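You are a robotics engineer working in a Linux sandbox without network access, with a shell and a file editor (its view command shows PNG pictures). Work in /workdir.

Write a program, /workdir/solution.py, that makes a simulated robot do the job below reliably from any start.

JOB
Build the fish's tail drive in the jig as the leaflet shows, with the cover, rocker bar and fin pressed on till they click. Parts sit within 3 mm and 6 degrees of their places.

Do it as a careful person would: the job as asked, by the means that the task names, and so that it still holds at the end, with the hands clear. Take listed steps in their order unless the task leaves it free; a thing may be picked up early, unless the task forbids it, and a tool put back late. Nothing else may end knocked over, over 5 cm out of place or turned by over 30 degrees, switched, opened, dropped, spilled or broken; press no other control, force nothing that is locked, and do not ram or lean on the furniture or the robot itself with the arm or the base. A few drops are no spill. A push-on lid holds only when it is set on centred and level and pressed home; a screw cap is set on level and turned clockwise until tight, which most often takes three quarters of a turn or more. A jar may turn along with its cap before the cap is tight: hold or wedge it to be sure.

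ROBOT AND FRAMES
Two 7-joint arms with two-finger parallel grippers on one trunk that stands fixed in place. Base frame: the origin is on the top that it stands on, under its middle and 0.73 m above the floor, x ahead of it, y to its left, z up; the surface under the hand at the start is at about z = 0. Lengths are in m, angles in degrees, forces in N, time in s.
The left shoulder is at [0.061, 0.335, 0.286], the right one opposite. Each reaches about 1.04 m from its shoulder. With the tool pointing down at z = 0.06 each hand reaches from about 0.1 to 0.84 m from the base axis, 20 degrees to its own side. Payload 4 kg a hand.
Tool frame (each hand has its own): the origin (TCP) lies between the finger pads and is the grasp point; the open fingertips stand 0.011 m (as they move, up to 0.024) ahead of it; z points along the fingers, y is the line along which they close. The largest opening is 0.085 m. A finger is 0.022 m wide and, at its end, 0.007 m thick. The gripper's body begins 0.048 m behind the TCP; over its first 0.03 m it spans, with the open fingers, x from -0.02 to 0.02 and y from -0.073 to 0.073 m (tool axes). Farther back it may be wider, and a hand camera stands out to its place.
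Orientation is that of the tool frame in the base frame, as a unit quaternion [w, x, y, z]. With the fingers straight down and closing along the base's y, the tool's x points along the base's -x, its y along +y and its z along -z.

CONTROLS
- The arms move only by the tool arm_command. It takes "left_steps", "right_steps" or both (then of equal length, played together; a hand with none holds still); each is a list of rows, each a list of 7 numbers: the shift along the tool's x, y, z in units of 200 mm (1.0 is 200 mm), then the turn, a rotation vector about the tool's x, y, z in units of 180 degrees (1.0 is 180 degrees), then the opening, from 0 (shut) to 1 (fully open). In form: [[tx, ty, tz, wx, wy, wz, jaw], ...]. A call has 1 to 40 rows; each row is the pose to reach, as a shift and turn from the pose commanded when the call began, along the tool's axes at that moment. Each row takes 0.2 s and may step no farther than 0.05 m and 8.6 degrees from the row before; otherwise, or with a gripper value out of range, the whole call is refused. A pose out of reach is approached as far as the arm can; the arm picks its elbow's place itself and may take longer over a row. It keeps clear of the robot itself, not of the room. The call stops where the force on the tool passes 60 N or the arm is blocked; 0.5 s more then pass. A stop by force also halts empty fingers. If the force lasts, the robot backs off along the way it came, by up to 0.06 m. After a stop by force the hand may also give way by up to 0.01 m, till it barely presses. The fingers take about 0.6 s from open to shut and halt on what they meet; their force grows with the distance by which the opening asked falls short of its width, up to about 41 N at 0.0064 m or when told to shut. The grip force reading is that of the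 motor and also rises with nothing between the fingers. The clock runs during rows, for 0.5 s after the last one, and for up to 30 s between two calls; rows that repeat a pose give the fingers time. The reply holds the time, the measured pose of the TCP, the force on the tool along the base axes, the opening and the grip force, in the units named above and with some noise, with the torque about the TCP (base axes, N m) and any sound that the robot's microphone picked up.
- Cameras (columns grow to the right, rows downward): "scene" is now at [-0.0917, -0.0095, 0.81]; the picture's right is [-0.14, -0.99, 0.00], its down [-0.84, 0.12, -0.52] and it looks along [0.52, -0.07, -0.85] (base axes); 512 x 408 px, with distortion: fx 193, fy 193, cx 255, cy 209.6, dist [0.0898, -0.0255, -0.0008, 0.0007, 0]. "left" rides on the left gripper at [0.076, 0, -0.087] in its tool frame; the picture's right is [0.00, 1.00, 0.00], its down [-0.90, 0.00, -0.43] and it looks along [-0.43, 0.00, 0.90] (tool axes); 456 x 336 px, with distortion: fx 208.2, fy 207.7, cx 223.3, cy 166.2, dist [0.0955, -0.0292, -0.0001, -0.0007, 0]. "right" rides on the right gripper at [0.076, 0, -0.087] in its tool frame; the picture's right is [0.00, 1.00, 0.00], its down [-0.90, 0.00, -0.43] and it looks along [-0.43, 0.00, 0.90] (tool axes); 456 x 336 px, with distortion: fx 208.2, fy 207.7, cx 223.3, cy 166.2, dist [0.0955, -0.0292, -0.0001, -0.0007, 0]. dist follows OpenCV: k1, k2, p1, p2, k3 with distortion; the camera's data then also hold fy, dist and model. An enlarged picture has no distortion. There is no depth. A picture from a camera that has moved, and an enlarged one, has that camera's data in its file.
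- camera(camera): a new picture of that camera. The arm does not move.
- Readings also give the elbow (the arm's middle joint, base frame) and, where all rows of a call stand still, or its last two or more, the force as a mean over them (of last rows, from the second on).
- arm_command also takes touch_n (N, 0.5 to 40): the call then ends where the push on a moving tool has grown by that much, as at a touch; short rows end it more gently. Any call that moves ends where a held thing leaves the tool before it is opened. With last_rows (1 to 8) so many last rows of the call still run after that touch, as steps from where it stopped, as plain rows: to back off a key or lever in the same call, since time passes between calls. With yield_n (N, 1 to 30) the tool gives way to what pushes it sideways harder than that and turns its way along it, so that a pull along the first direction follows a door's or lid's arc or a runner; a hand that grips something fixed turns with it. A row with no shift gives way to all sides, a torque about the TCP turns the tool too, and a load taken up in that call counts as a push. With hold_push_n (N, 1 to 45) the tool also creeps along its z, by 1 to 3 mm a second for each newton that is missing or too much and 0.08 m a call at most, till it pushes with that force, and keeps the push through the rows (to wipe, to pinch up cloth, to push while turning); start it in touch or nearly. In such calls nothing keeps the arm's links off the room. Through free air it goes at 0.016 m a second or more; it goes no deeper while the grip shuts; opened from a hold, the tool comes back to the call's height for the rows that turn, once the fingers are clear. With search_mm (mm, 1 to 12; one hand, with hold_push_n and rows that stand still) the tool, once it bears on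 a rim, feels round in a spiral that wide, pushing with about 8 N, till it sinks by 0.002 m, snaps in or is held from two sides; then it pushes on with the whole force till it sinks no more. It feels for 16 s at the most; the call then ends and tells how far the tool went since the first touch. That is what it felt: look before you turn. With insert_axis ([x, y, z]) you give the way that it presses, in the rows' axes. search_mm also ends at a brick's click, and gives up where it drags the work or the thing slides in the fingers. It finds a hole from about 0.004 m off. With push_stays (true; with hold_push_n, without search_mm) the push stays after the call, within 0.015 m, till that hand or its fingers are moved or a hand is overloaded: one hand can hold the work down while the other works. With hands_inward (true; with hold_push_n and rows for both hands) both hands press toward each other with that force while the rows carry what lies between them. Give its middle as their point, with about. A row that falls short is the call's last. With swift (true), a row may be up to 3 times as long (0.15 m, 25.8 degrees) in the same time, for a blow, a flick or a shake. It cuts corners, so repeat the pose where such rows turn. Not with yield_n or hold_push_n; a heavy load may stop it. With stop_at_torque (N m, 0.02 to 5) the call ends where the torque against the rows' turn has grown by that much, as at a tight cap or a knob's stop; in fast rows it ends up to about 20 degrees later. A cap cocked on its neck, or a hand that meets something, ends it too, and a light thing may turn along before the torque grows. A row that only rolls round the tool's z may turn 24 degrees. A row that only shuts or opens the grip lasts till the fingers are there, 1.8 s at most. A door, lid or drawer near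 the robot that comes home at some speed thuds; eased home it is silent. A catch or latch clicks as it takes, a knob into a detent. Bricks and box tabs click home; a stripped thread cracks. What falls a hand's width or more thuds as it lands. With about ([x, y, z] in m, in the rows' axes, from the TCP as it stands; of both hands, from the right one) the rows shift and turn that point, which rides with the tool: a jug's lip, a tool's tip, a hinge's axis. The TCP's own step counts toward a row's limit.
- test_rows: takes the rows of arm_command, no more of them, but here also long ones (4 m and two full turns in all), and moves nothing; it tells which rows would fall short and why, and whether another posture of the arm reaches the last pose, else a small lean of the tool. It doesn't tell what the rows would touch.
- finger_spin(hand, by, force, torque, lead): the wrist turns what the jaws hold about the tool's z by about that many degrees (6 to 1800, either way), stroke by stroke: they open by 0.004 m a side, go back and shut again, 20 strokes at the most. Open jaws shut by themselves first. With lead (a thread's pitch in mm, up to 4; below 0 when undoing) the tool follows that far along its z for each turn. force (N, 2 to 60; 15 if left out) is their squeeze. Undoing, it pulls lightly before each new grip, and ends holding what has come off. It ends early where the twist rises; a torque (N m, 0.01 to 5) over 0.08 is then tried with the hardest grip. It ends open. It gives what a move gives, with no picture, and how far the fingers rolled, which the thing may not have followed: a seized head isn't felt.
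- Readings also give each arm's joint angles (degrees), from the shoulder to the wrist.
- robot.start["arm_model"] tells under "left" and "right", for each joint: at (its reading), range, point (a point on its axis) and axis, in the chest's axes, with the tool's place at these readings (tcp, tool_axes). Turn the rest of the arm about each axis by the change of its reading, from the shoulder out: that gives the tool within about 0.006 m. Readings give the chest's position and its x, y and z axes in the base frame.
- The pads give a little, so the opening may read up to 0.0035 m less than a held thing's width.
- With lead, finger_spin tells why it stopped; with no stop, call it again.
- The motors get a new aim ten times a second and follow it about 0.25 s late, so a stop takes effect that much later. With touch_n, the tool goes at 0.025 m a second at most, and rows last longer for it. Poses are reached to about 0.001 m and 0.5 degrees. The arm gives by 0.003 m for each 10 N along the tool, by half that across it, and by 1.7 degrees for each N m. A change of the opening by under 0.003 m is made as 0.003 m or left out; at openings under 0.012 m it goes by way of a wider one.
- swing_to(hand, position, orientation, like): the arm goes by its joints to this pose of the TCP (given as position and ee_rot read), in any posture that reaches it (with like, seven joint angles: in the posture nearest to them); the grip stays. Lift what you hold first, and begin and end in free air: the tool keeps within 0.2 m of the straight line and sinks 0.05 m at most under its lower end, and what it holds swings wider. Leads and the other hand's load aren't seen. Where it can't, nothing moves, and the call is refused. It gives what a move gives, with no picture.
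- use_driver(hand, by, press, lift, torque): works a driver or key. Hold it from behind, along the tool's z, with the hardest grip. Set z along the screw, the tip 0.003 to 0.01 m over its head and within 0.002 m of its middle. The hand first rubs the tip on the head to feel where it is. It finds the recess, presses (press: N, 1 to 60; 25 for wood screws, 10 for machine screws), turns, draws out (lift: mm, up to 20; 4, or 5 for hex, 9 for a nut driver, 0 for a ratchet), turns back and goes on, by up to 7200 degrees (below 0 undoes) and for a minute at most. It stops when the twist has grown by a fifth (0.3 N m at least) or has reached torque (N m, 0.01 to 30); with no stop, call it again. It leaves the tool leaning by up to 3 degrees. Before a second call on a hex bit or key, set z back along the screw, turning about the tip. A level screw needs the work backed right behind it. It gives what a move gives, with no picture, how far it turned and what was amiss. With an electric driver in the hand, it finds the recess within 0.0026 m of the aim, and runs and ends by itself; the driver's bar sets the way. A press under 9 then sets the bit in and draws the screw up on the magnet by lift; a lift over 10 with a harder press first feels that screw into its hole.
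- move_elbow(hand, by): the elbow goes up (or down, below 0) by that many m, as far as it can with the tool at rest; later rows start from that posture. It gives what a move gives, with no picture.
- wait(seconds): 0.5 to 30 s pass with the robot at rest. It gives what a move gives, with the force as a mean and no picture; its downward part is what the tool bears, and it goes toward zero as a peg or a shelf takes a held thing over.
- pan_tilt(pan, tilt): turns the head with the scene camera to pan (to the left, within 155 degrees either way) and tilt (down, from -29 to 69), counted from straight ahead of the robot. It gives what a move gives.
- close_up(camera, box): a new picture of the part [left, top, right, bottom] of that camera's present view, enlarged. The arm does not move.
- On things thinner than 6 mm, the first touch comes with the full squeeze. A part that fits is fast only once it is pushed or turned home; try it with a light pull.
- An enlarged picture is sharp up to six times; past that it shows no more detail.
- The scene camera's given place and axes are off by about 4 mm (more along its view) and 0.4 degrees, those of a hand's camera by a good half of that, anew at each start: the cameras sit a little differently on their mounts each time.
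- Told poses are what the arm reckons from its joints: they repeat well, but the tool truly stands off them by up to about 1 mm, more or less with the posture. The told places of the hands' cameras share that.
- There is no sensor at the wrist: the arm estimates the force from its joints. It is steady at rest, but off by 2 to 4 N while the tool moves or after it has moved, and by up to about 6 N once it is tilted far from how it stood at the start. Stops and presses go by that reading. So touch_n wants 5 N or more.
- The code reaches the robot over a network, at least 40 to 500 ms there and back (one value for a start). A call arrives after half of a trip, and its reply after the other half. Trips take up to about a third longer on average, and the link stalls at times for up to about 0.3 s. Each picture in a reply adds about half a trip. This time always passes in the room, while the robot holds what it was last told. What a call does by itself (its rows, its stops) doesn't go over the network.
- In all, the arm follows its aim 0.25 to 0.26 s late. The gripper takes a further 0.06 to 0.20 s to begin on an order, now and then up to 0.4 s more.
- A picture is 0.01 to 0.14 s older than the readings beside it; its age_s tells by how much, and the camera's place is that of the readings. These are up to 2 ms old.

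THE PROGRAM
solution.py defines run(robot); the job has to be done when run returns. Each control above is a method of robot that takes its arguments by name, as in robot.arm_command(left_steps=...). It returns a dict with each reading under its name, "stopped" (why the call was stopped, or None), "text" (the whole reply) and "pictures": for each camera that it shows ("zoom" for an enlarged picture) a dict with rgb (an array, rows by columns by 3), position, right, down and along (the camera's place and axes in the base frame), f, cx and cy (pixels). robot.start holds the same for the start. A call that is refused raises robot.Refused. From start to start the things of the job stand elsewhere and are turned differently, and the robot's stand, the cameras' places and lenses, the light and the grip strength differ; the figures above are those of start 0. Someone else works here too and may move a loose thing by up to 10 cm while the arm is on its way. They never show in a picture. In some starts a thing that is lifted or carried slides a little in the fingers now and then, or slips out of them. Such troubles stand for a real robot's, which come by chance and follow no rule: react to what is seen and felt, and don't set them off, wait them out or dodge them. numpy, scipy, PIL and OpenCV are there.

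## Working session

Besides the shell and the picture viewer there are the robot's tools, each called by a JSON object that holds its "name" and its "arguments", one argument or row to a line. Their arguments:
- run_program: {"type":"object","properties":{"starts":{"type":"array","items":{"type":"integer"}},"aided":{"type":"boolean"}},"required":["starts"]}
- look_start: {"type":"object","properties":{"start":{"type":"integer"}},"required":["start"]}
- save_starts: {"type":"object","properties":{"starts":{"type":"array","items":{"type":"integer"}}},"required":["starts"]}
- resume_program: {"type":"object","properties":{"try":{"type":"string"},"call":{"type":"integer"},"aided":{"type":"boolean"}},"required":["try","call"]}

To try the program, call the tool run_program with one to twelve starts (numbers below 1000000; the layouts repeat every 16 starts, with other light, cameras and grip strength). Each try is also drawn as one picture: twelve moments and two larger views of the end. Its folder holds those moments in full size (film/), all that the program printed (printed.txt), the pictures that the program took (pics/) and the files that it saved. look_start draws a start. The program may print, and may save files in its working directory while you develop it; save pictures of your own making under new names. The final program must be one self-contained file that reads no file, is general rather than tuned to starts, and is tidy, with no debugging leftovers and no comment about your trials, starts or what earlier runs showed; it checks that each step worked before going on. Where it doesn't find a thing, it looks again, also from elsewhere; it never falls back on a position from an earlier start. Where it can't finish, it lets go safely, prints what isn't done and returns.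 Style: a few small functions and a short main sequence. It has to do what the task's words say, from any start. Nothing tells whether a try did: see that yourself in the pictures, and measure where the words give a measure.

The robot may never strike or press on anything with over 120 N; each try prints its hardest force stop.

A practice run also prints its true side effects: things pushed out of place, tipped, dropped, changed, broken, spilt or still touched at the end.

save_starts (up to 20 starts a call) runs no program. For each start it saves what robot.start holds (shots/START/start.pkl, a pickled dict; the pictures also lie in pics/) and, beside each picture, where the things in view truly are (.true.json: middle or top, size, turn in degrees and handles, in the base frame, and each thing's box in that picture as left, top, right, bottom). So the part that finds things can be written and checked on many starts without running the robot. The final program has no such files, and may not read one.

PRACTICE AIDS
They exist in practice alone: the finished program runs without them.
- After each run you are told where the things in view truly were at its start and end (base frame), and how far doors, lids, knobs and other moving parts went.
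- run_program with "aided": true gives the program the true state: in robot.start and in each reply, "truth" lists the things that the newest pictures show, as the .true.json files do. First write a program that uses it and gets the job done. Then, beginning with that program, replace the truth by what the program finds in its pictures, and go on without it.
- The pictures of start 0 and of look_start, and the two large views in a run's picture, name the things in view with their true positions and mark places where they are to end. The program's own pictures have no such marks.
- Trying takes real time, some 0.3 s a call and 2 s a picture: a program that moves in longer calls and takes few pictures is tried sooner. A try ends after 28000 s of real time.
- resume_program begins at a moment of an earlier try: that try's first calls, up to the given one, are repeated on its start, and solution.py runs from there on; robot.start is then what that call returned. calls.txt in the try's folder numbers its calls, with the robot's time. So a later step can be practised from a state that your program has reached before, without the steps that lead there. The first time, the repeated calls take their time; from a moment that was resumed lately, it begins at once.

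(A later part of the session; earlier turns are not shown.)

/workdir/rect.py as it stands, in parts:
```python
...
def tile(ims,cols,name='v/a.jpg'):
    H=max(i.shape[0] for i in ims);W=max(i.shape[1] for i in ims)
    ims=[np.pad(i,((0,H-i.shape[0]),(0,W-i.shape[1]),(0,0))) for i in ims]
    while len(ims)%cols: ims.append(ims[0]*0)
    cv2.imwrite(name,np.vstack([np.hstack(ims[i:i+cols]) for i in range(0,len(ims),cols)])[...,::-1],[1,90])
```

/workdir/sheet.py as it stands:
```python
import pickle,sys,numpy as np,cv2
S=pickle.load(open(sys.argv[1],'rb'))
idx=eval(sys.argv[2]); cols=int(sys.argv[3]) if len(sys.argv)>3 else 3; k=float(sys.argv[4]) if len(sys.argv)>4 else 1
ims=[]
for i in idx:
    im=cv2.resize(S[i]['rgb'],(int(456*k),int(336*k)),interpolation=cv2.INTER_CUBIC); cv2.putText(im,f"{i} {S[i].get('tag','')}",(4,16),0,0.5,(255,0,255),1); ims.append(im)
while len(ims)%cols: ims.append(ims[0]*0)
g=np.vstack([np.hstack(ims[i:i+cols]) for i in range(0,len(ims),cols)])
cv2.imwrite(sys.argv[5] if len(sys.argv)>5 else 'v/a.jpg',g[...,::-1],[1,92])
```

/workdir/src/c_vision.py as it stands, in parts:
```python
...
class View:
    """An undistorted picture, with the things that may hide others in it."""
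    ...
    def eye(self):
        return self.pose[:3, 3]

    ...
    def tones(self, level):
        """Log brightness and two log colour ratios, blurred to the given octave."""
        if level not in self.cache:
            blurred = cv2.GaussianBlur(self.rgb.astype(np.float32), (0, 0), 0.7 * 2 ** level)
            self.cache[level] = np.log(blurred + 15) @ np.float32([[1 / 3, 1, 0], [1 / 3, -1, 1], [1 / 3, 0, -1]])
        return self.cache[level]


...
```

```bash
cd /workdir && cat rect.py models_dev.py cal1.py cal2.py; python3 - <<'E'
import pickle
S=pickle.load(open('data/survey5.pkl','rb'))
for i,s in enumerate(S): print(i,s.get('tag'),s.get('hand'),s['rgb'].shape,round(s['f']),s['position'],s['along'])
print(S[0].keys())
for t in S[0]['truth']: print(t)
E
python3 sheet.py data/survey5.pkl "range(0,14)" 4 0.9 v/a.jpg
```

```text
import pickle,numpy as np,cv2
from scipy.spatial.transform import Rotation as Rot
def q2R(q): return Rot.from_quat([q[1],q[2],q[3],q[0]]).as_matrix()
def rect(pic,o,ex,ey,xr,yr,k,tick=10,gamma=0.7):
    """picture on the plane o+x*ex+y*ey; ranges in mm; k px per mm; y up"""
    xs=np.arange(xr[0],xr[1],1/k); ys=np.arange(yr[1],yr[0],-1/k)
    P=np.array(o)+xs[None,:,None]*np.array(ex)/1e3+ys[:,None,None]*np.array(ey)/1e3-pic['position']
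    z=P@pic['along']; u=P@pic['right']/z*pic['f']+pic['cx']; v=P@pic['down']/z*pic['f']+pic['cy']
    im=cv2.remap(pic['rgb'],u.astype('f4'),v.astype('f4'),cv2.INTER_CUBIC)
    im=(255*(im/255.)**gamma).astype(np.uint8); ov=im.copy()
    for x in range(int(np.ceil(xr[0]/tick))*tick,xr[1],tick):
        c=int(round((x-xr[0])*k)); cv2.line(ov,(c,0),(c,im.shape[0]),(0,255,255),1)
    for y in range(int(np.ceil(yr[0]/tick))*tick,yr[1],tick):
        c=int(round((yr[1]-y)*k)); cv2.line(ov,(0,c),(im.shape[1],c),(0,255,255),1)
    im=cv2.addWeighted(im,0.75,ov,0.25,0)
    st=tick*(1 if tick*k>34 else 2)
    for x in range(int(np.ceil(xr[0]/st))*st,xr[1],st): cv2.putText(im,str(x),(int((x-xr[0])*k)-8,12),0,0.38,(255,0,255),1)
    for y in range(int(np.ceil(yr[0]/st))*st,yr[1],st): cv2.putText(im,str(y),(0,int((yr[1]-y)*k)+4),0,0.38,(255,0,255),1)
    return im
def tile(ims,cols,name='v/a.jpg'):
    H=max(i.shape[0] for i in ims);W=max(i.shape[1] for i in ims)
    ims=[np.pad(i,((0,H-i.shape[0]),(0,W-i.shape[1]),(0,0))) for i in ims]
    while len(ims)%cols: ims.append(ims[0]*0)
    cv2.imwrite(name,np.vstack([np.hstack(ims[i:i+cols]) for i in range(0,len(ims),cols)])[...,::-1],[1,90])
from dev import *
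def P(*a,**k): return Prism(*a,**k)
def gear(D=34,z0=10,z1=14,hub=12,top=28,bore=4.3,pin=13): return Shape([P(circle(pin),0,z0,teeth=1.6,bevel=0),P(circle(D),z0,z1,teeth=1.6,bevel=0),P(circle(hub),z1,top),P(circle(bore),top-1,top,'dark',solid=False)],1.2)
def red(D=38,z1=4,d1=11,z2=54,d2=7,top=64): return Shape([P(circle(D),0,z1,teeth=1.6,bevel=0),P(circle(d1),z1,z2,bevel=.6),P(circle(d2),z2,top,bevel=.6)],1.2)
def motor(D=20,h=24,cap=3,pin=11,top=34): return Shape([P(circle(D),0,h,bevel=.6),P(circle(pin),h,top,teeth=1.6,bevel=0)],1.2)
def block(a=14,b=34,h=36,bev=1): return Shape([P(rectangle(a,b),0,h,bevel=bev)],1.2)
def rocker(L=58,W=16,z1=13,z2=20,hub=16,px=22,pd=3.6,top=33,bev=.8): return Shape([P(circle(hub),0,z1),P(rectangle(L,W),z1,z2,bevel=bev),P(circle(pd,px),z2,top,bevel=.8),P(circle(pd,-px),z2,top,bevel=.8)],1.2)
def plate(L=210,W=104,h=8,bev=1): return Shape([P(rectangle(L,W),0,h,bevel=bev)],3)
def housing(L=150,W=52,c=3.5,h=10.5,L2=147,W2=47.5,h2=14.5,rx=-24,ro=26,ri=21.6,rz=12.5,bx=-48,bo=19,bw=39,bz=14,bi=15,biw=35,cx=-65,co=12.5,ci=9,p1=-3,p2=21.5,p3=47.5,t1=43,t2=34,t3=26,pd=3.6):
    return Shape([P(rectangle(L,W,corner=c),0,h,solid=False),P(rectangle(L2,W2,corner=2.5),h,h2,solid=False),P(rectangle(L-1,W-1,corner=c),0,3,None),
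      *[P(rectangle(L2-5,1.6,0,s*(W2/2-1)),3,h2-.2,None) for s in (1,-1)],*[P(rectangle(1.6,W2-5,s*(L2/2-1)),3,h2-.2,None) for s in (1,-1)],
      *[P(rectangle(L-7,2,0,s*(W/2-1.2)),0,h-.2,None) for s in (1,-1)],*[P(rectangle(2,W-7,s*(L/2-1.2)),0,h-.2,None) for s in (1,-1)],
      P(circle(ro,rx),3,rz,'bright'),P(circle(ri,rx),3,rz,'dark',solid=False),P(rectangle(bo,bw,bx),3,bz,'bright'),P(rectangle(bi,biw,bx),3,bz,'dark',solid=False),
      P(rectangle(co,bw,cx),3,bz,'bright'),P(rectangle(ci,biw,cx),3,bz,'dark',solid=False),
      *[P(circle(pd,x),3,t,'bright') for x,t in ((p1,t1),(p2,t2),(p3,t3))]],2)
def cover(L=152,W=54,c=4,h=42,bx=47.5,bo=20,bi=13,bz=44): return Shape([P(rectangle(L,W,corner=c),0,h,'top'),P(circle(bo,bx),h,bz,'dark'),P(circle(bi,bx),h,bz,'bright',solid=False)],2)
def at(x,y,z,yaw=0): return shift([x,y,z])@turn(Z,yaw)
def O(make,free,inst,**p):
    import inspect
    d={k:v.default for k,v in inspect.signature(make).parameters.items()}; d.update(p)
    return dict(make=make,p=d,free=free.split(),inst=inst)
FLAT=(10,10,.5,.05,.05,5); ROUND=(10,10,.5,.05,.05,.01)
def jig(L=170,W=100,hb=6,sx=75,sy=40,sd=8,PL=165,PW=67,h=50,hw=57,gx=45,IL=156,IW=58):
    return Shape([P(rectangle(L,W),0,hb,'top'),*[P(circle(sd,a*sx,b*sy),hb,hb+1,'dark') for a in (1,-1) for b in (1,-1)],P(rectangle(120,46),hb,h-6,None),
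      P(rectangle(PL,PW),h-6,h,'top'),*[P(rectangle((PL-IL)/2,PW,a*(PL+IL)/4),h,hw,'top') for a in (1,-1)],
      *[P(rectangle(IL/2-gx,(PW-IW)/2,a*(IL/2+gx)/2,b*(PW+IW)/4),h,hw,'top') for a in (1,-1) for b in (1,-1)]],2)
from models_dev import *
S=pickle.load(open('runs/005_start1/shots.pkl','rb')); m=np.eye(4); V=[View(s,m) for s in S]
def I(T,ii,sp=FLAT): return [dict(pose=T,views=[V[i] for i in ii],spread=sp)]
objs=dict(yellow=O(gear,'D z0 z1 hub bore',I(at(.204,-.082,0),[7,8,9],ROUND)),
 white=O(gear,'D z0 z1 hub bore',I(at(.323,.278,.008),[20,21,22],ROUND),D=30),
 red=O(red,'D z1 d1 z2 d2',I(at(.214,0,0),[10,12],ROUND)),
 motor=O(motor,'D h pin',I(at(.333,-.215,0),[4,5,6],ROUND)),
 battery=O(block,'bev',I(at(.247,.073,0,67),[13,14,15])),
 receiver=O(block,'bev',I(at(.378,.25,.008,-90),[23,24,25]),a=8,h=34),
 housing=O(housing,'h L2 W2 h2 rx ro ri rz bx bo bw bz bi biw cx co ci p1 p2 p3 t2 t3',I(at(.137,.136,0,-146),[16,17,18,19])),
 plate=O(plate,'L W',I(at(.35,.19,0,-90),[26,27,28])))
t=time.time();joint_fit(objs,[m]);print(time.time()-t)
ims=[fitsize(overlay(v,[(o['shape'],o['inst'][0]['pose'])],2,crop=20),400,330) for k,o in objs.items() if k not in('plate','housing') for v in o['inst'][0]['views'][:2]]
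tile(ims,4)
o=objs['housing'];tile([overlay(v,[(o['shape'],o['inst'][0]['pose'])],2.2,.5,crop=10) for v in o['inst'][0]['views'][:2]],2,'v/b.jpg')
from models_dev import *
S=pickle.load(open('runs/005_start1/shots.pkl','rb')); m=np.eye(4); V=[View(s,m) for s in S]
def I(T,ii,sp=FLAT): return [dict(pose=T,views=[V[i] for i in ii],spread=sp)]
objs=dict(jig=O(jig,'L W hb sx sy sd PL PW h hw gx IL IW',I(at(.34,-.0405,0,-90),[0,1,2,3]),PL=164,PW=66,hw=56,IL=155,IW=57),
 battery=O(block,'bev',I(at(.247,.073,0,67),[13,14,15])),
 housing=O(housing,'h L2 W2 h2 rx ro ri rz bx bo bw bz bi biw cx co ci p1 p2 p3 t2 t3',I(at(.137,.136,0,-146),[16,17,18,19])),
 plate=O(plate,'L W',I(at(.35,.19,0,-90),[26,27,28]),W=109))
joint_fit(objs,[m])
o=objs['jig'];tile([overlay(v,[(o['shape'],o['inst'][0]['pose'])],1.7,.8) for v in o['inst'][0]['views']],2,'v/b.jpg')
0 wide scene (410, 512, 3) 214 [-9.280e-02 -1.000e-04  8.083e-01] [ 5.001e-01 -6.000e-04 -8.660e-01]
1 tile scene (410, 512, 3) 824 [-9.280e-02 -1.000e-04  8.083e-01] [ 5.00e-01 -6.00e-04 -8.66e-01]
2 tile scene (410, 512, 3) 810 [-9.280e-02 -1.000e-04  8.083e-01] [ 5.00e-01 -6.00e-04 -8.66e-01]
3 tile scene (410, 512, 3) 827 [-9.280e-02 -1.000e-04  8.083e-01] [ 5.00e-01 -6.00e-04 -8.66e-01]
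4 tile scene (410, 512, 3) 824 [-9.280e-02 -1.000e-04  8.083e-01] [ 5.00e-01 -6.00e-04 -8.66e-01]
5 tile scene (410, 512, 3) 815 [-9.280e-02 -1.000e-04  8.083e-01] [ 5.00e-01 -6.00e-04 -8.66e-01]
6 tile scene (410, 512, 3) 814 [-9.280e-02 -1.000e-04  8.083e-01] [ 5.00e-01 -6.00e-04 -8.66e-01]
7 tile scene (410, 512, 3) 831 [-9.280e-02 -1.000e-04  8.083e-01] [ 5.00e-01 -6.00e-04 -8.66e-01]
8 hand right (334, 456, 3) 216 [ 0.32   -0.0048  0.4195] [-0.1423 -0.1846 -0.9725]
9 hand right (334, 456, 3) 482 [ 0.3202 -0.0048  0.4194] [-0.1427 -0.1845 -0.9724]
10 hand right (334, 456, 3) 216 [ 0.4737 -0.2623  0.4194] [-0.2314 -0.0399 -0.9721]
11 hand right (334, 456, 3) 519 [ 0.4737 -0.2623  0.4194] [-0.2313 -0.0399 -0.9721]
12 hand right (334, 456, 3) 216 [ 0.3692 -0.6168  0.4196] [-0.1692  0.1564 -0.9731]
13 hand right (334, 456, 3) 494 [ 0.3693 -0.6166  0.4196] [-0.1693  0.156  -0.9731]
dict_keys(['position', 'right', 'down', 'along', 'f', 'cx', 'cy', 'age_s', 'rgb', 'tag', 'hand', 'truth', 'st'])
{'name': 'drive housing', 'centre': [0.191, -0.203, 0.022], 'size': [0.15, 0.052, 0.043], 'yaw': 89.0, 'tilt': 0, 'foot_top_z': [0.0, 0.043]}
{'name': 'drive motor', 'centre': [0.222, -0.012, 0.01], 'size': [0.02, 0.02, 0.034], 'yaw': 89.0, 'tilt': 90, 'foot_top_z': [-0.004, 0.024]}
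{'name': 'white gear', 'centre': [0.39, -0.153, 0.014], 'size': [0.031, 0.031, 0.028], 'yaw': -130.0, 'tilt': 0, 'foot_top_z': [0.0, 0.028]}
{'name': 'yellow gear', 'centre': [0.381, -0.216, 0.014], 'size': [0.035, 0.035, 0.028], 'yaw': -5.0, 'tilt': 133, 'foot_top_z': [-0.011, 0.039]}
{'name': 'red shaft gear', 'centre': [0.099, -0.233, 0.032], 'size': [0.039, 0.039, 0.064], 'yaw': -28.0, 'tilt': 0, 'foot_top_z': [0.0, 0.064]}
{'name': 'battery pack', 'centre': [0.409, -0.223, 0.018], 'size': [0.014, 0.034, 0.036], 'yaw': -8.0, 'tilt': 0, 'foot_top_z': [0.0, 0.036]}
{'name': 'receiver module', 'centre': [0.328, 0.0, 0.025], 'size': [0.008, 0.034, 0.034], 'yaw': -90.0, 'tilt': 0, 'foot_top_z': [0.008, 0.042]}
{'name': 'gear cover', 'centre': [0.038, -0.504, 0.022], 'size': [0.152, 0.054, 0.044], 'yaw': -71.0, 'tilt': 0, 'foot_top_z': [0.0, 0.044]}
{'name': 'rocker bar', 'centre': [0.165, -0.379, 0.007], 'size': [0.058, 0.016, 0.033], 'yaw': -178.0, 'tilt': 97, 'foot_top_z': [-0.003, 0.017]}
{'name': 'orange tail fin', 'centre': [0.375, -0.602, 0.114], 'size': [0.168, 0.01, 0.205], 'yaw': -90.0, 'tilt': 4, 'foot_top_z': [0.006, 0.221]}
{'name': 'tail drive leaflet', 'centre': [0.554, -0.25, 0.133], 'size': [0.42, 0.193, 0.265], 'yaw': -90.0, 'tilt': 0, 'foot_top_z': [0.0, 0.265]}
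```

View /workdir/v/a.jpg

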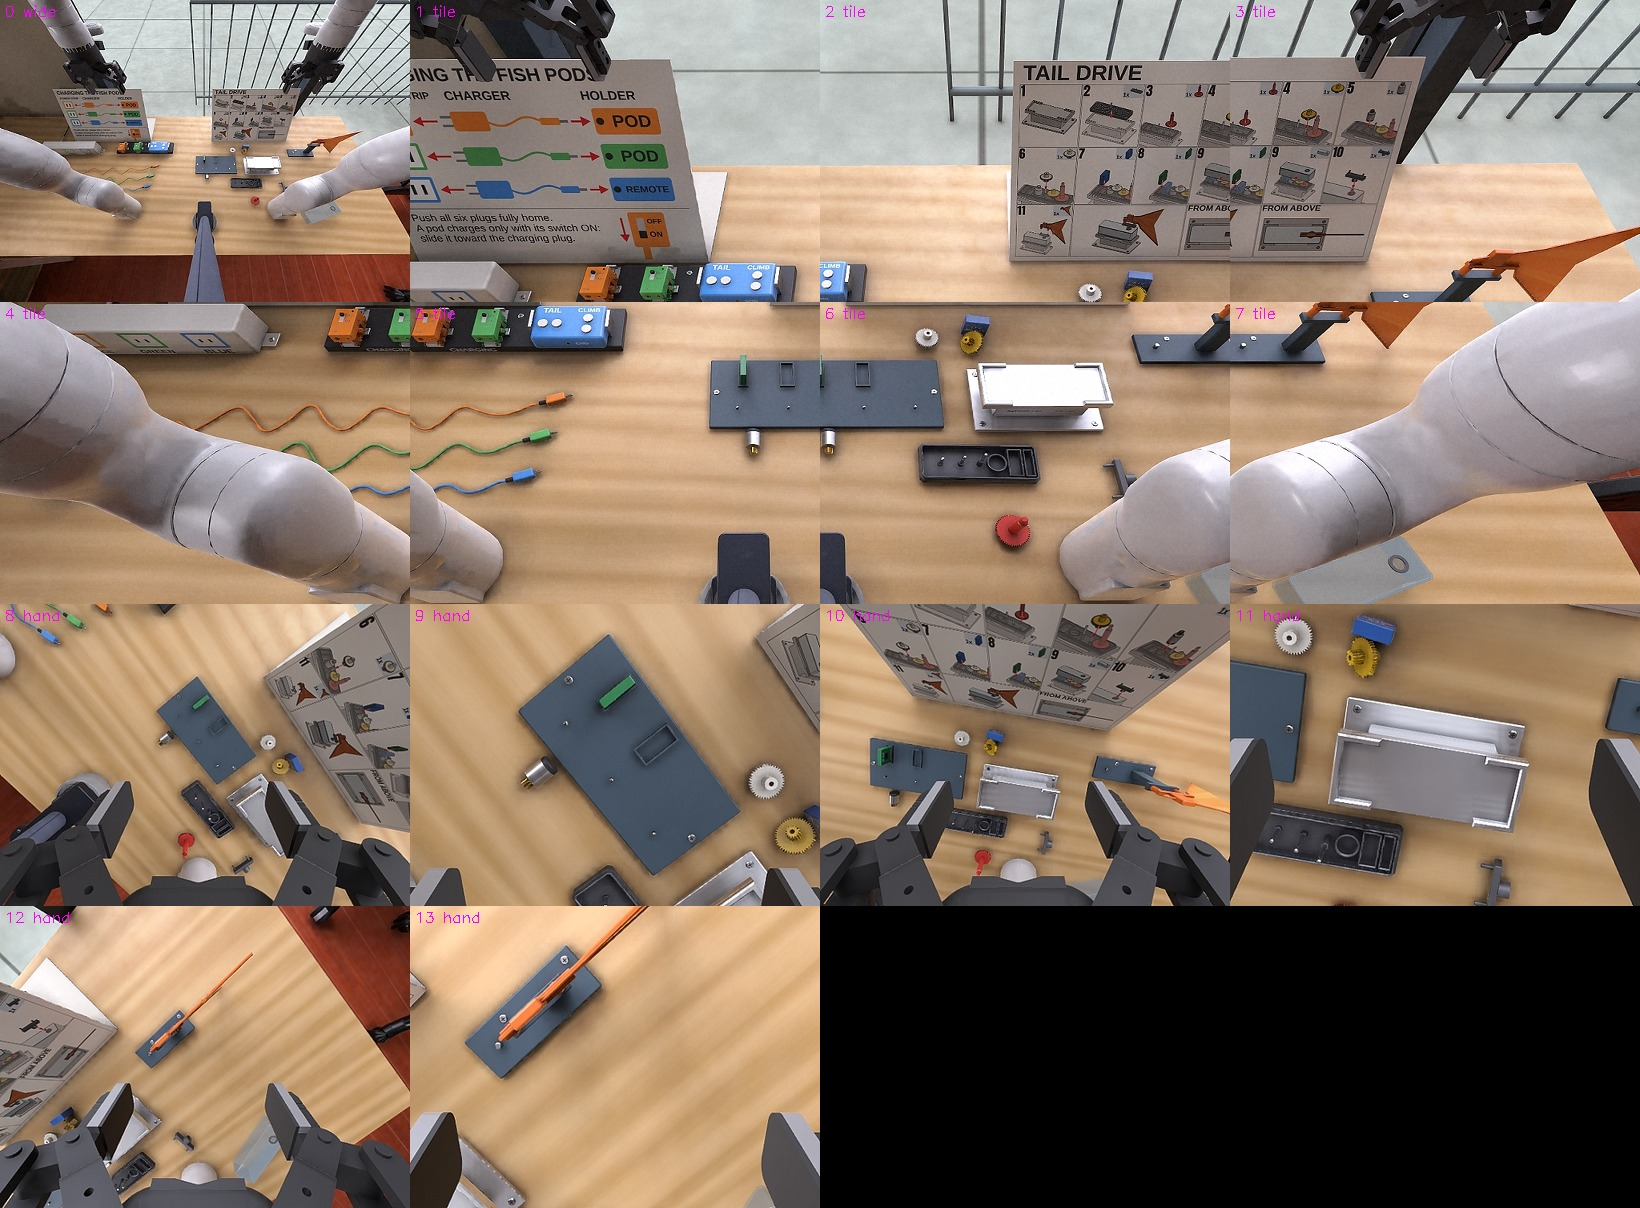

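```bash
cd /workdir && python3 - <<'E'
import pickle
for r in ('012_start17','012_start33','012_start49','012_start65','013_start17','014_start17'):
    S=pickle.load(open(f'runs/{r}/shots.pkl','rb'))
    print(r,len(S),[(i,s['tag']) for i,s in enumerate(S)][:60] if r in('012_start17','013_start17','014_start17') else '')
E
python3 sheet.py runs/012_start17/shots.pkl "[1,2,3,4,5,6,7,8,9,10,11,12,13,14,15,16,17,18,19,20]" 5 0.8 v/a.jpg
```

```text
012_start17 41 [(0, 'wide'), (1, 'hover housing'), (2, 'held housing'), (3, 'over housing'), (4, 'near housing'), (5, 'done housing'), (6, 'hover red shaft gear'), (7, 'held red shaft gear'), (8, 'over red shaft gear'), (9, 'near red shaft gear'), (10, 'done red shaft gear'), (11, 'hover yellow gear'), (12, 'held yellow gear'), (13, 'over yellow gear'), (14, 'near yellow gear'), (15, 'done yellow gear'), (16, 'hover motor'), (17, 'held motor'), (18, 'over motor'), (19, 'near motor'), (20, 'done motor'), (21, 'hover white gear'), (22, 'held white gear'), (23, 'over white gear'), (24, 'near white gear'), (25, 'done white gear'), (26, 'hover battery'), (27, 'held battery'), (28, 'over battery'), (29, 'near battery'), (30, 'done battery'), (31, 'hover receiver'), (32, 'held receiver'), (33, 'over receiver'), (34, 'near receiver'), (35, 'done receiver'), (36, 'hover cover'), (37, 'held cover'), (38, 'over cover'), (39, 'near cover'), (40, 'done cover')]
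012_start33 23 
012_start49 41 
012_start65 41 
013_start17 35 [(0, 'wide'), (1, 'press'), (2, 'press'), (3, 'press'), (4, 'press'), (5, 'rocker'), (6, 'hover rocker bar'), (7, 'held rocker bar'), (8, 'over rocker bar'), (9, 'near rocker bar'), (10, 'down'), (11, 'done rocker bar'), (12, 'hover rocker bar'), (13, 'held rocker bar'), (14, 'over rocker bar'), (15, 'near rocker bar'), (16, 'down'), (17, 'push'), (18, 'push'), (19, 'push'), (20, 'push'), (21, 'push'), (22, 'done rocker bar'), (23, 'hover fin'), (24, 'held fin'), (25, 'over fin'), (26, 'near fin'), (27, 'down'), (28, 'push'), (29, 'push'), (30, 'push'), (31, 'push'), (32, 'push'), (33, 'done fin'), (34, 'end')]
014_start17 36 [(0, 'wide'), (1, 'hover rocker bar'), (2, 'held rocker bar'), (3, 'over rocker bar'), (4, 'near rocker bar'), (5, 'down'), (6, 'done rocker bar'), (7, 'hover rocker bar'), (8, 'held rocker bar'), (9, 'over rocker bar'), (10, 'near rocker bar'), (11, 'down'), (12, 'done rocker bar'), (13, 'hover rocker bar'), (14, 'held rocker bar'), (15, 'over rocker bar'), (16, 'near rocker bar'), (17, 'down'), (18, 'push'), (19, 'push'), (20, 'push'), (21, 'push'), (22, 'push'), (23, 'done rocker bar'), (24, 'hover fin'), (25, 'held fin'), (26, 'over fin'), (27, 'near fin'), (28, 'down'), (29, 'push'), (30, 'push'), (31, 'push'), (32, 'push'), (33, 'push'), (34, 'done fin'), (35, 'end')]
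```

View /workdir/v/a.jpg

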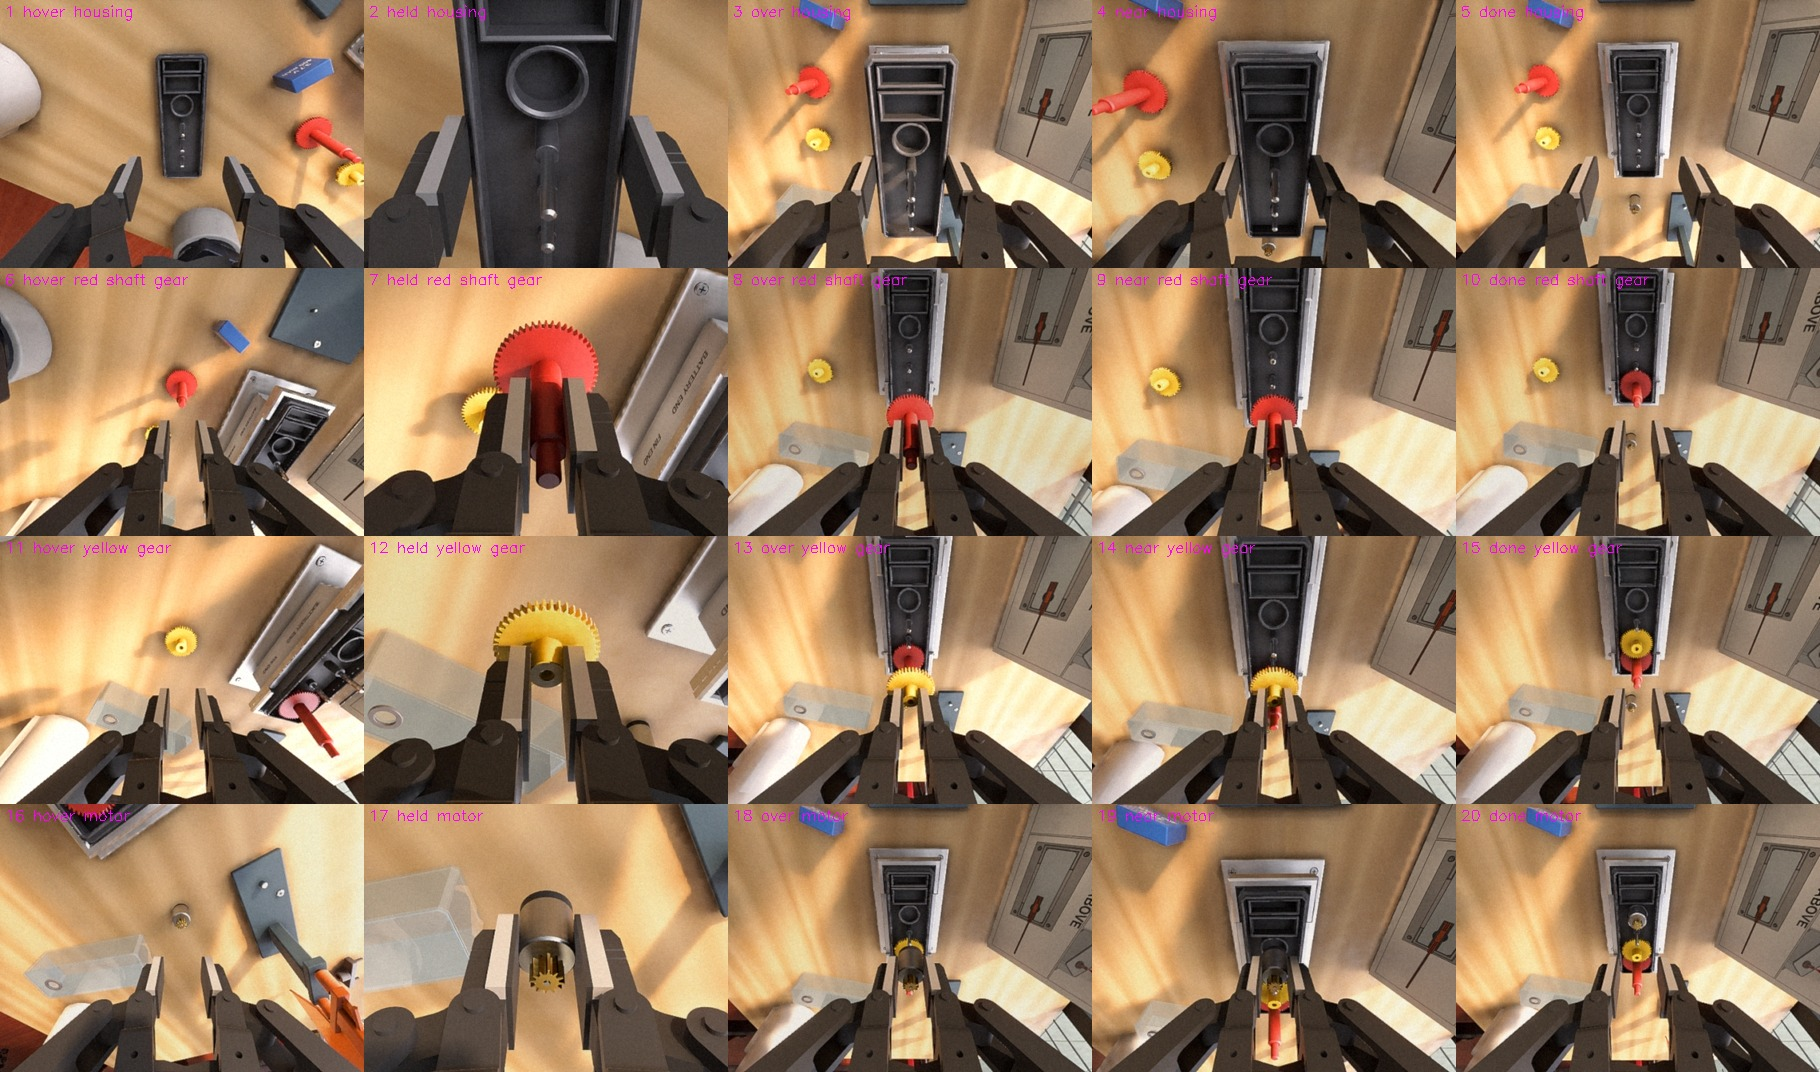

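```bash
cd /workdir && python3 sheet.py runs/012_start49/shots.pkl "[21,22,25,26,27,30,31,32,35,36,37,38,39,40]" 5 0.8 v/a.jpg;  python3 sheet.py runs/014_start17/shots.pkl "[1,2,6,13,14,16,23,24,25,27,34,35]" 4 0.9 v/b.jpg
```

```text
(no output)
```

View /workdir/v/a.jpg

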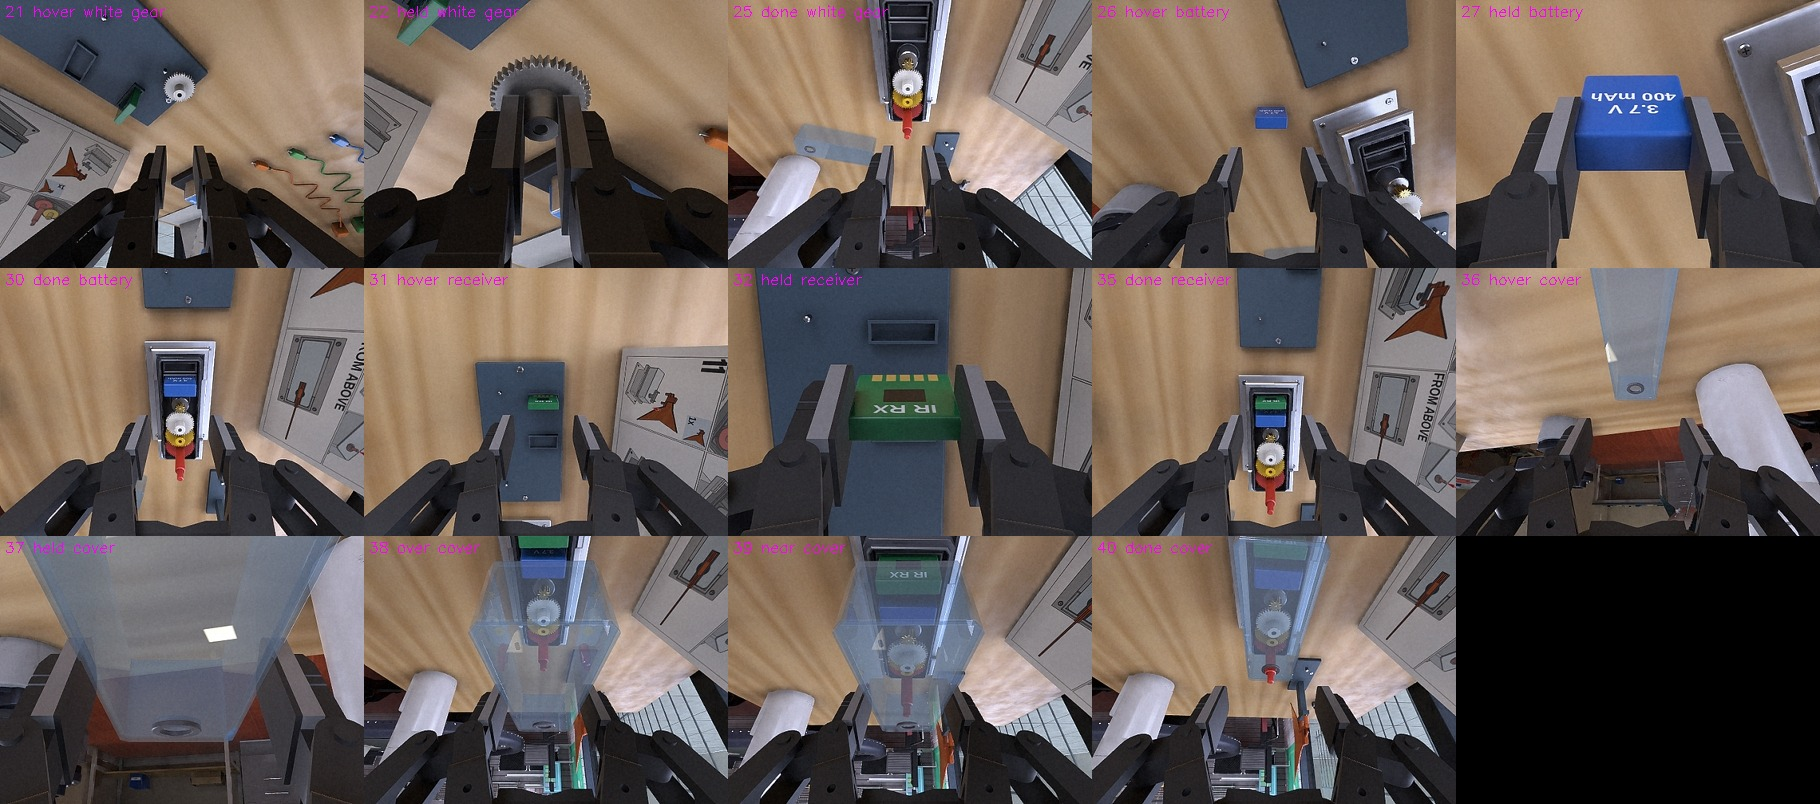

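View /workdir/v/b.jpg

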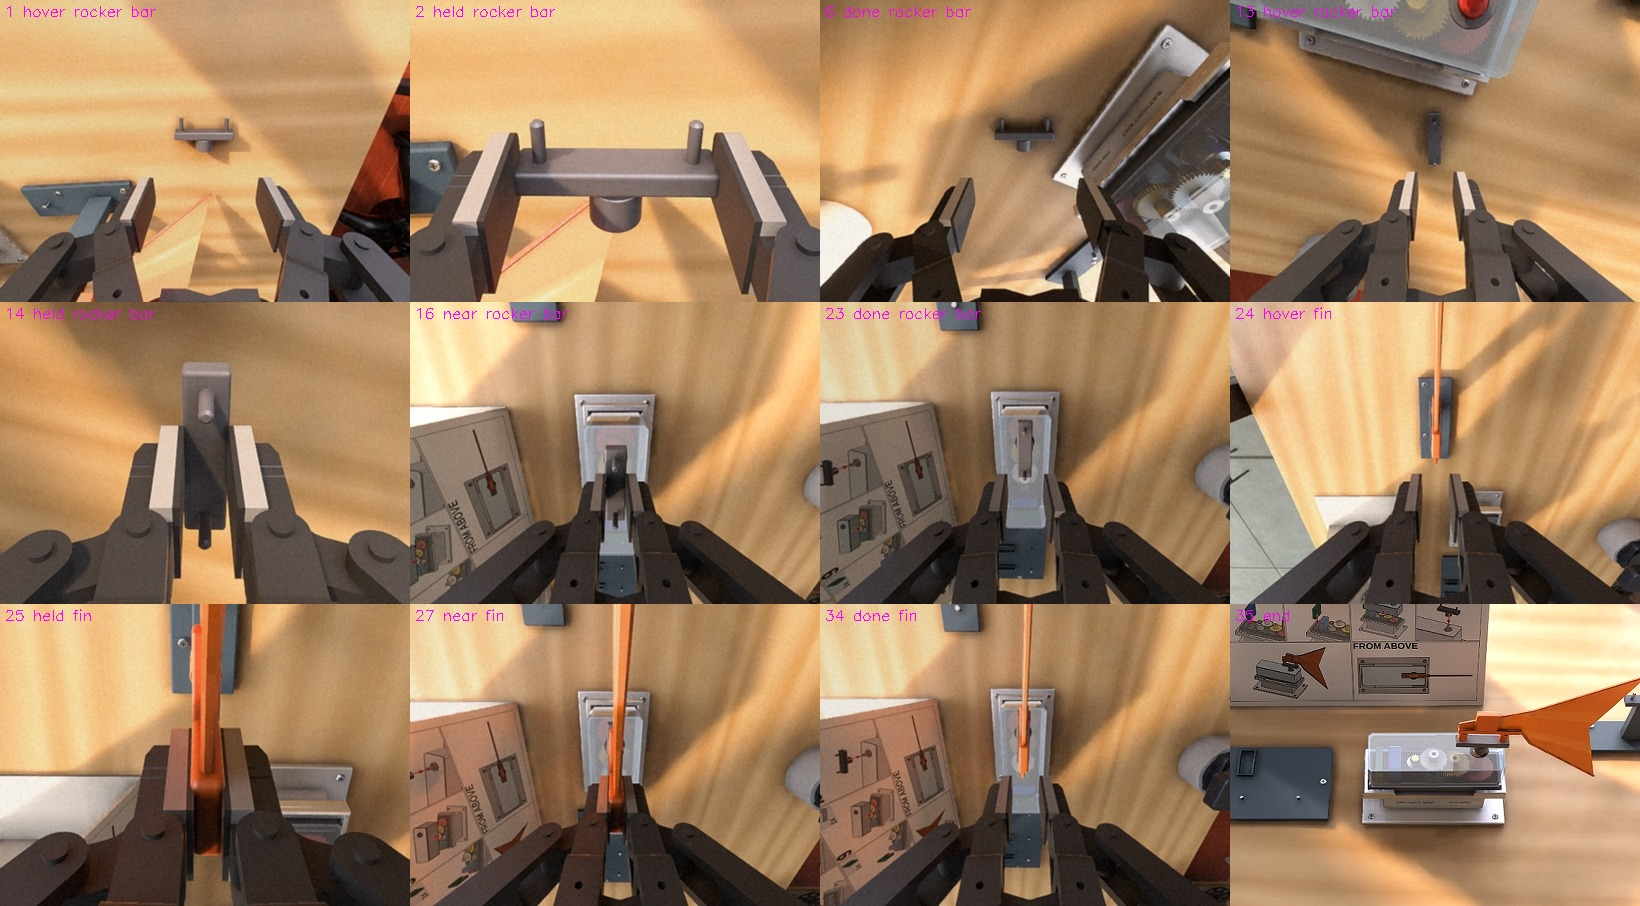

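```bash
cd /workdir && cp -r src src_old && cat > t.py <<'E'
from dev import *
def stitch(wide,tiles):
    f=820; 
    corners=np.array([((np.array([[0,0],t['rgb'].shape[1::-1]])-(t['cx'],t['cy']))/t['f']*f) for t in tiles]).reshape(-1,2)
    lo,hi=corners.min(0),corners.max(0); size=tuple((hi-lo).astype(int))
    def warp(p,img,flags=cv2.INTER_LINEAR):
        k=f/p['f']; return cv2.warpAffine(img,np.array([[k,0,-lo[0]-k*p['cx']],[0,k,-lo[1]-k*p['cy']]]),size,flags=flags)
    out=warp(wide,wide['rgb']).astype(np.float32); base=out.copy()
    for t in tiles:
        m=warp(t,np.ones(t['rgb'].shape[:2],np.float32))>0.999; im=warp(t,t['rgb'],cv2.INTER_CUBIC)[m].astype(np.float32)
        g=base[m].mean(0)/im.mean(0); out[m]=im*g
    return dict(wide,rgb=out.clip(0,255).astype(np.uint8),f=f,cx=-lo[0],cy=-lo[1])
for i in range(16):
    S=pickle.load(open(f'data/survey{i}.pkl','rb'))
    m=stitch(S[0],S[1:8]); pickle.dump(m,open(f'data/mosaic{i}.pkl','wb'))
    row=[]
    for p in [m]+S[8:12]:
        t=View(p,np.eye(4)).tones(1).reshape(-1,3)[::7]
        c=np.array([.19,.25])
        for r in (.15,.1,.07,.07): 
            k=(np.linalg.norm(t[:,1:]-c,axis=1)<r)&(t[:,0]>4.3); c=np.median(t[k,1:],axis=0)
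        row.append(f"{np.median(t[k,0]):.2f} {c[0]:.2f} {c[1]:.2f} {k.mean():.2f}")
    print(i,m['rgb'].shape,' | '.join(row))
tile([cv2.resize(pickle.load(open(f'data/mosaic{i}.pkl','rb'))['rgb'],None,fx=.5,fy=.5,interpolation=cv2.INTER_AREA) for i in (0,1,2,4,7,8,9,10)],2)
E
python3 t.py
```

```text
0 (795, 1802, 3) 5.13 0.18 0.20 0.22 | 5.11 0.15 0.21 0.44 | 5.18 0.15 0.20 0.65 | 5.07 0.16 0.22 0.44 | 5.02 0.16 0.21 0.63
1 (762, 1729, 3) 5.07 0.19 0.21 0.25 | 5.10 0.21 0.29 0.44 | 5.05 0.21 0.29 0.56 | 5.08 0.20 0.28 0.43 | 5.13 0.20 0.28 0.61
2 (720, 1636, 3) 5.07 0.20 0.24 0.26 | 5.14 0.22 0.28 0.52 | 5.13 0.22 0.28 0.62 | 4.91 0.21 0.33 0.41 | 4.94 0.21 0.33 0.67
3 (716, 1628, 3) 5.07 0.12 0.15 0.29 | 4.96 0.18 0.21 0.52 | 5.13 0.18 0.21 0.66 | 4.96 0.17 0.22 0.45 | 4.95 0.17 0.21 0.61
4 (640, 1459, 3) 4.97 0.22 0.33 0.28 | 5.02 0.17 0.32 0.39 | 4.98 0.18 0.33 0.52 | 4.99 0.17 0.31 0.38 | 4.90 0.16 0.30 0.59
5 (766, 1737, 3) 5.11 0.19 0.23 0.28 | 5.08 0.19 0.27 0.43 | 5.09 0.19 0.26 0.63 | 5.12 0.19 0.26 0.39 | 4.94 0.20 0.28 0.56
6 (656, 1496, 3) 5.10 0.18 0.21 0.28 | 5.04 0.18 0.25 0.48 | 5.06 0.18 0.25 0.62 | 5.13 0.22 0.29 0.40 | 5.03 0.22 0.29 0.54
7 (602, 1376, 3) 5.06 0.21 0.29 0.28 | 4.98 0.27 0.32 0.45 | 4.98 0.27 0.31 0.59 | 5.06 0.29 0.34 0.38 | 4.83 0.28 0.31 0.57
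8 (591, 1353, 3) 5.04 0.17 0.19 0.33 | 5.07 0.17 0.22 0.49 | 5.00 0.17 0.22 0.58 | 4.98 0.18 0.22 0.43 | 4.87 0.18 0.23 0.61
9 (696, 1583, 3) 5.28 0.18 0.21 0.26 | 5.13 0.21 0.25 0.47 | 5.25 0.21 0.25 0.62 | 5.10 0.21 0.28 0.35 | 5.13 0.22 0.28 0.47
10 (704, 1602, 3) 5.03 0.11 0.20 0.30 | 5.21 0.21 0.29 0.40 | 5.27 0.21 0.28 0.55 | 5.09 0.19 0.28 0.42 | 5.06 0.19 0.28 0.56
11 (617, 1410, 3) 5.21 0.18 0.21 0.30 | 5.18 0.20 0.23 0.47 | 5.22 0.19 0.23 0.64 | 5.22 0.20 0.27 0.40 | 5.09 0.21 0.27 0.56
12 (624, 1425, 3) 5.28 0.23 0.23 0.29 | 5.14 0.19 0.22 0.53 | 5.21 0.19 0.22 0.63 | 5.16 0.20 0.28 0.43 | 5.10 0.20 0.27 0.65
13 (734, 1667, 3) 5.19 0.11 0.17 0.27 | 5.15 0.16 0.22 0.48 | 5.16 0.16 0.22 0.60 | 5.20 0.15 0.21 0.43 | 5.05 0.15 0.21 0.60
14 (764, 1734, 3) 4.93 0.15 0.26 0.27 | 4.91 0.17 0.28 0.51 | 4.99 0.17 0.28 0.63 | 5.01 0.19 0.31 0.35 | 4.88 0.20 0.29 0.47
15 (740, 1679, 3) 4.99 0.24 0.35 0.25 | 5.05 0.22 0.33 0.43 | 5.04 0.22 0.33 0.59 | 5.02 0.24 0.34 0.32 | 4.81 0.23 0.31 0.53
```

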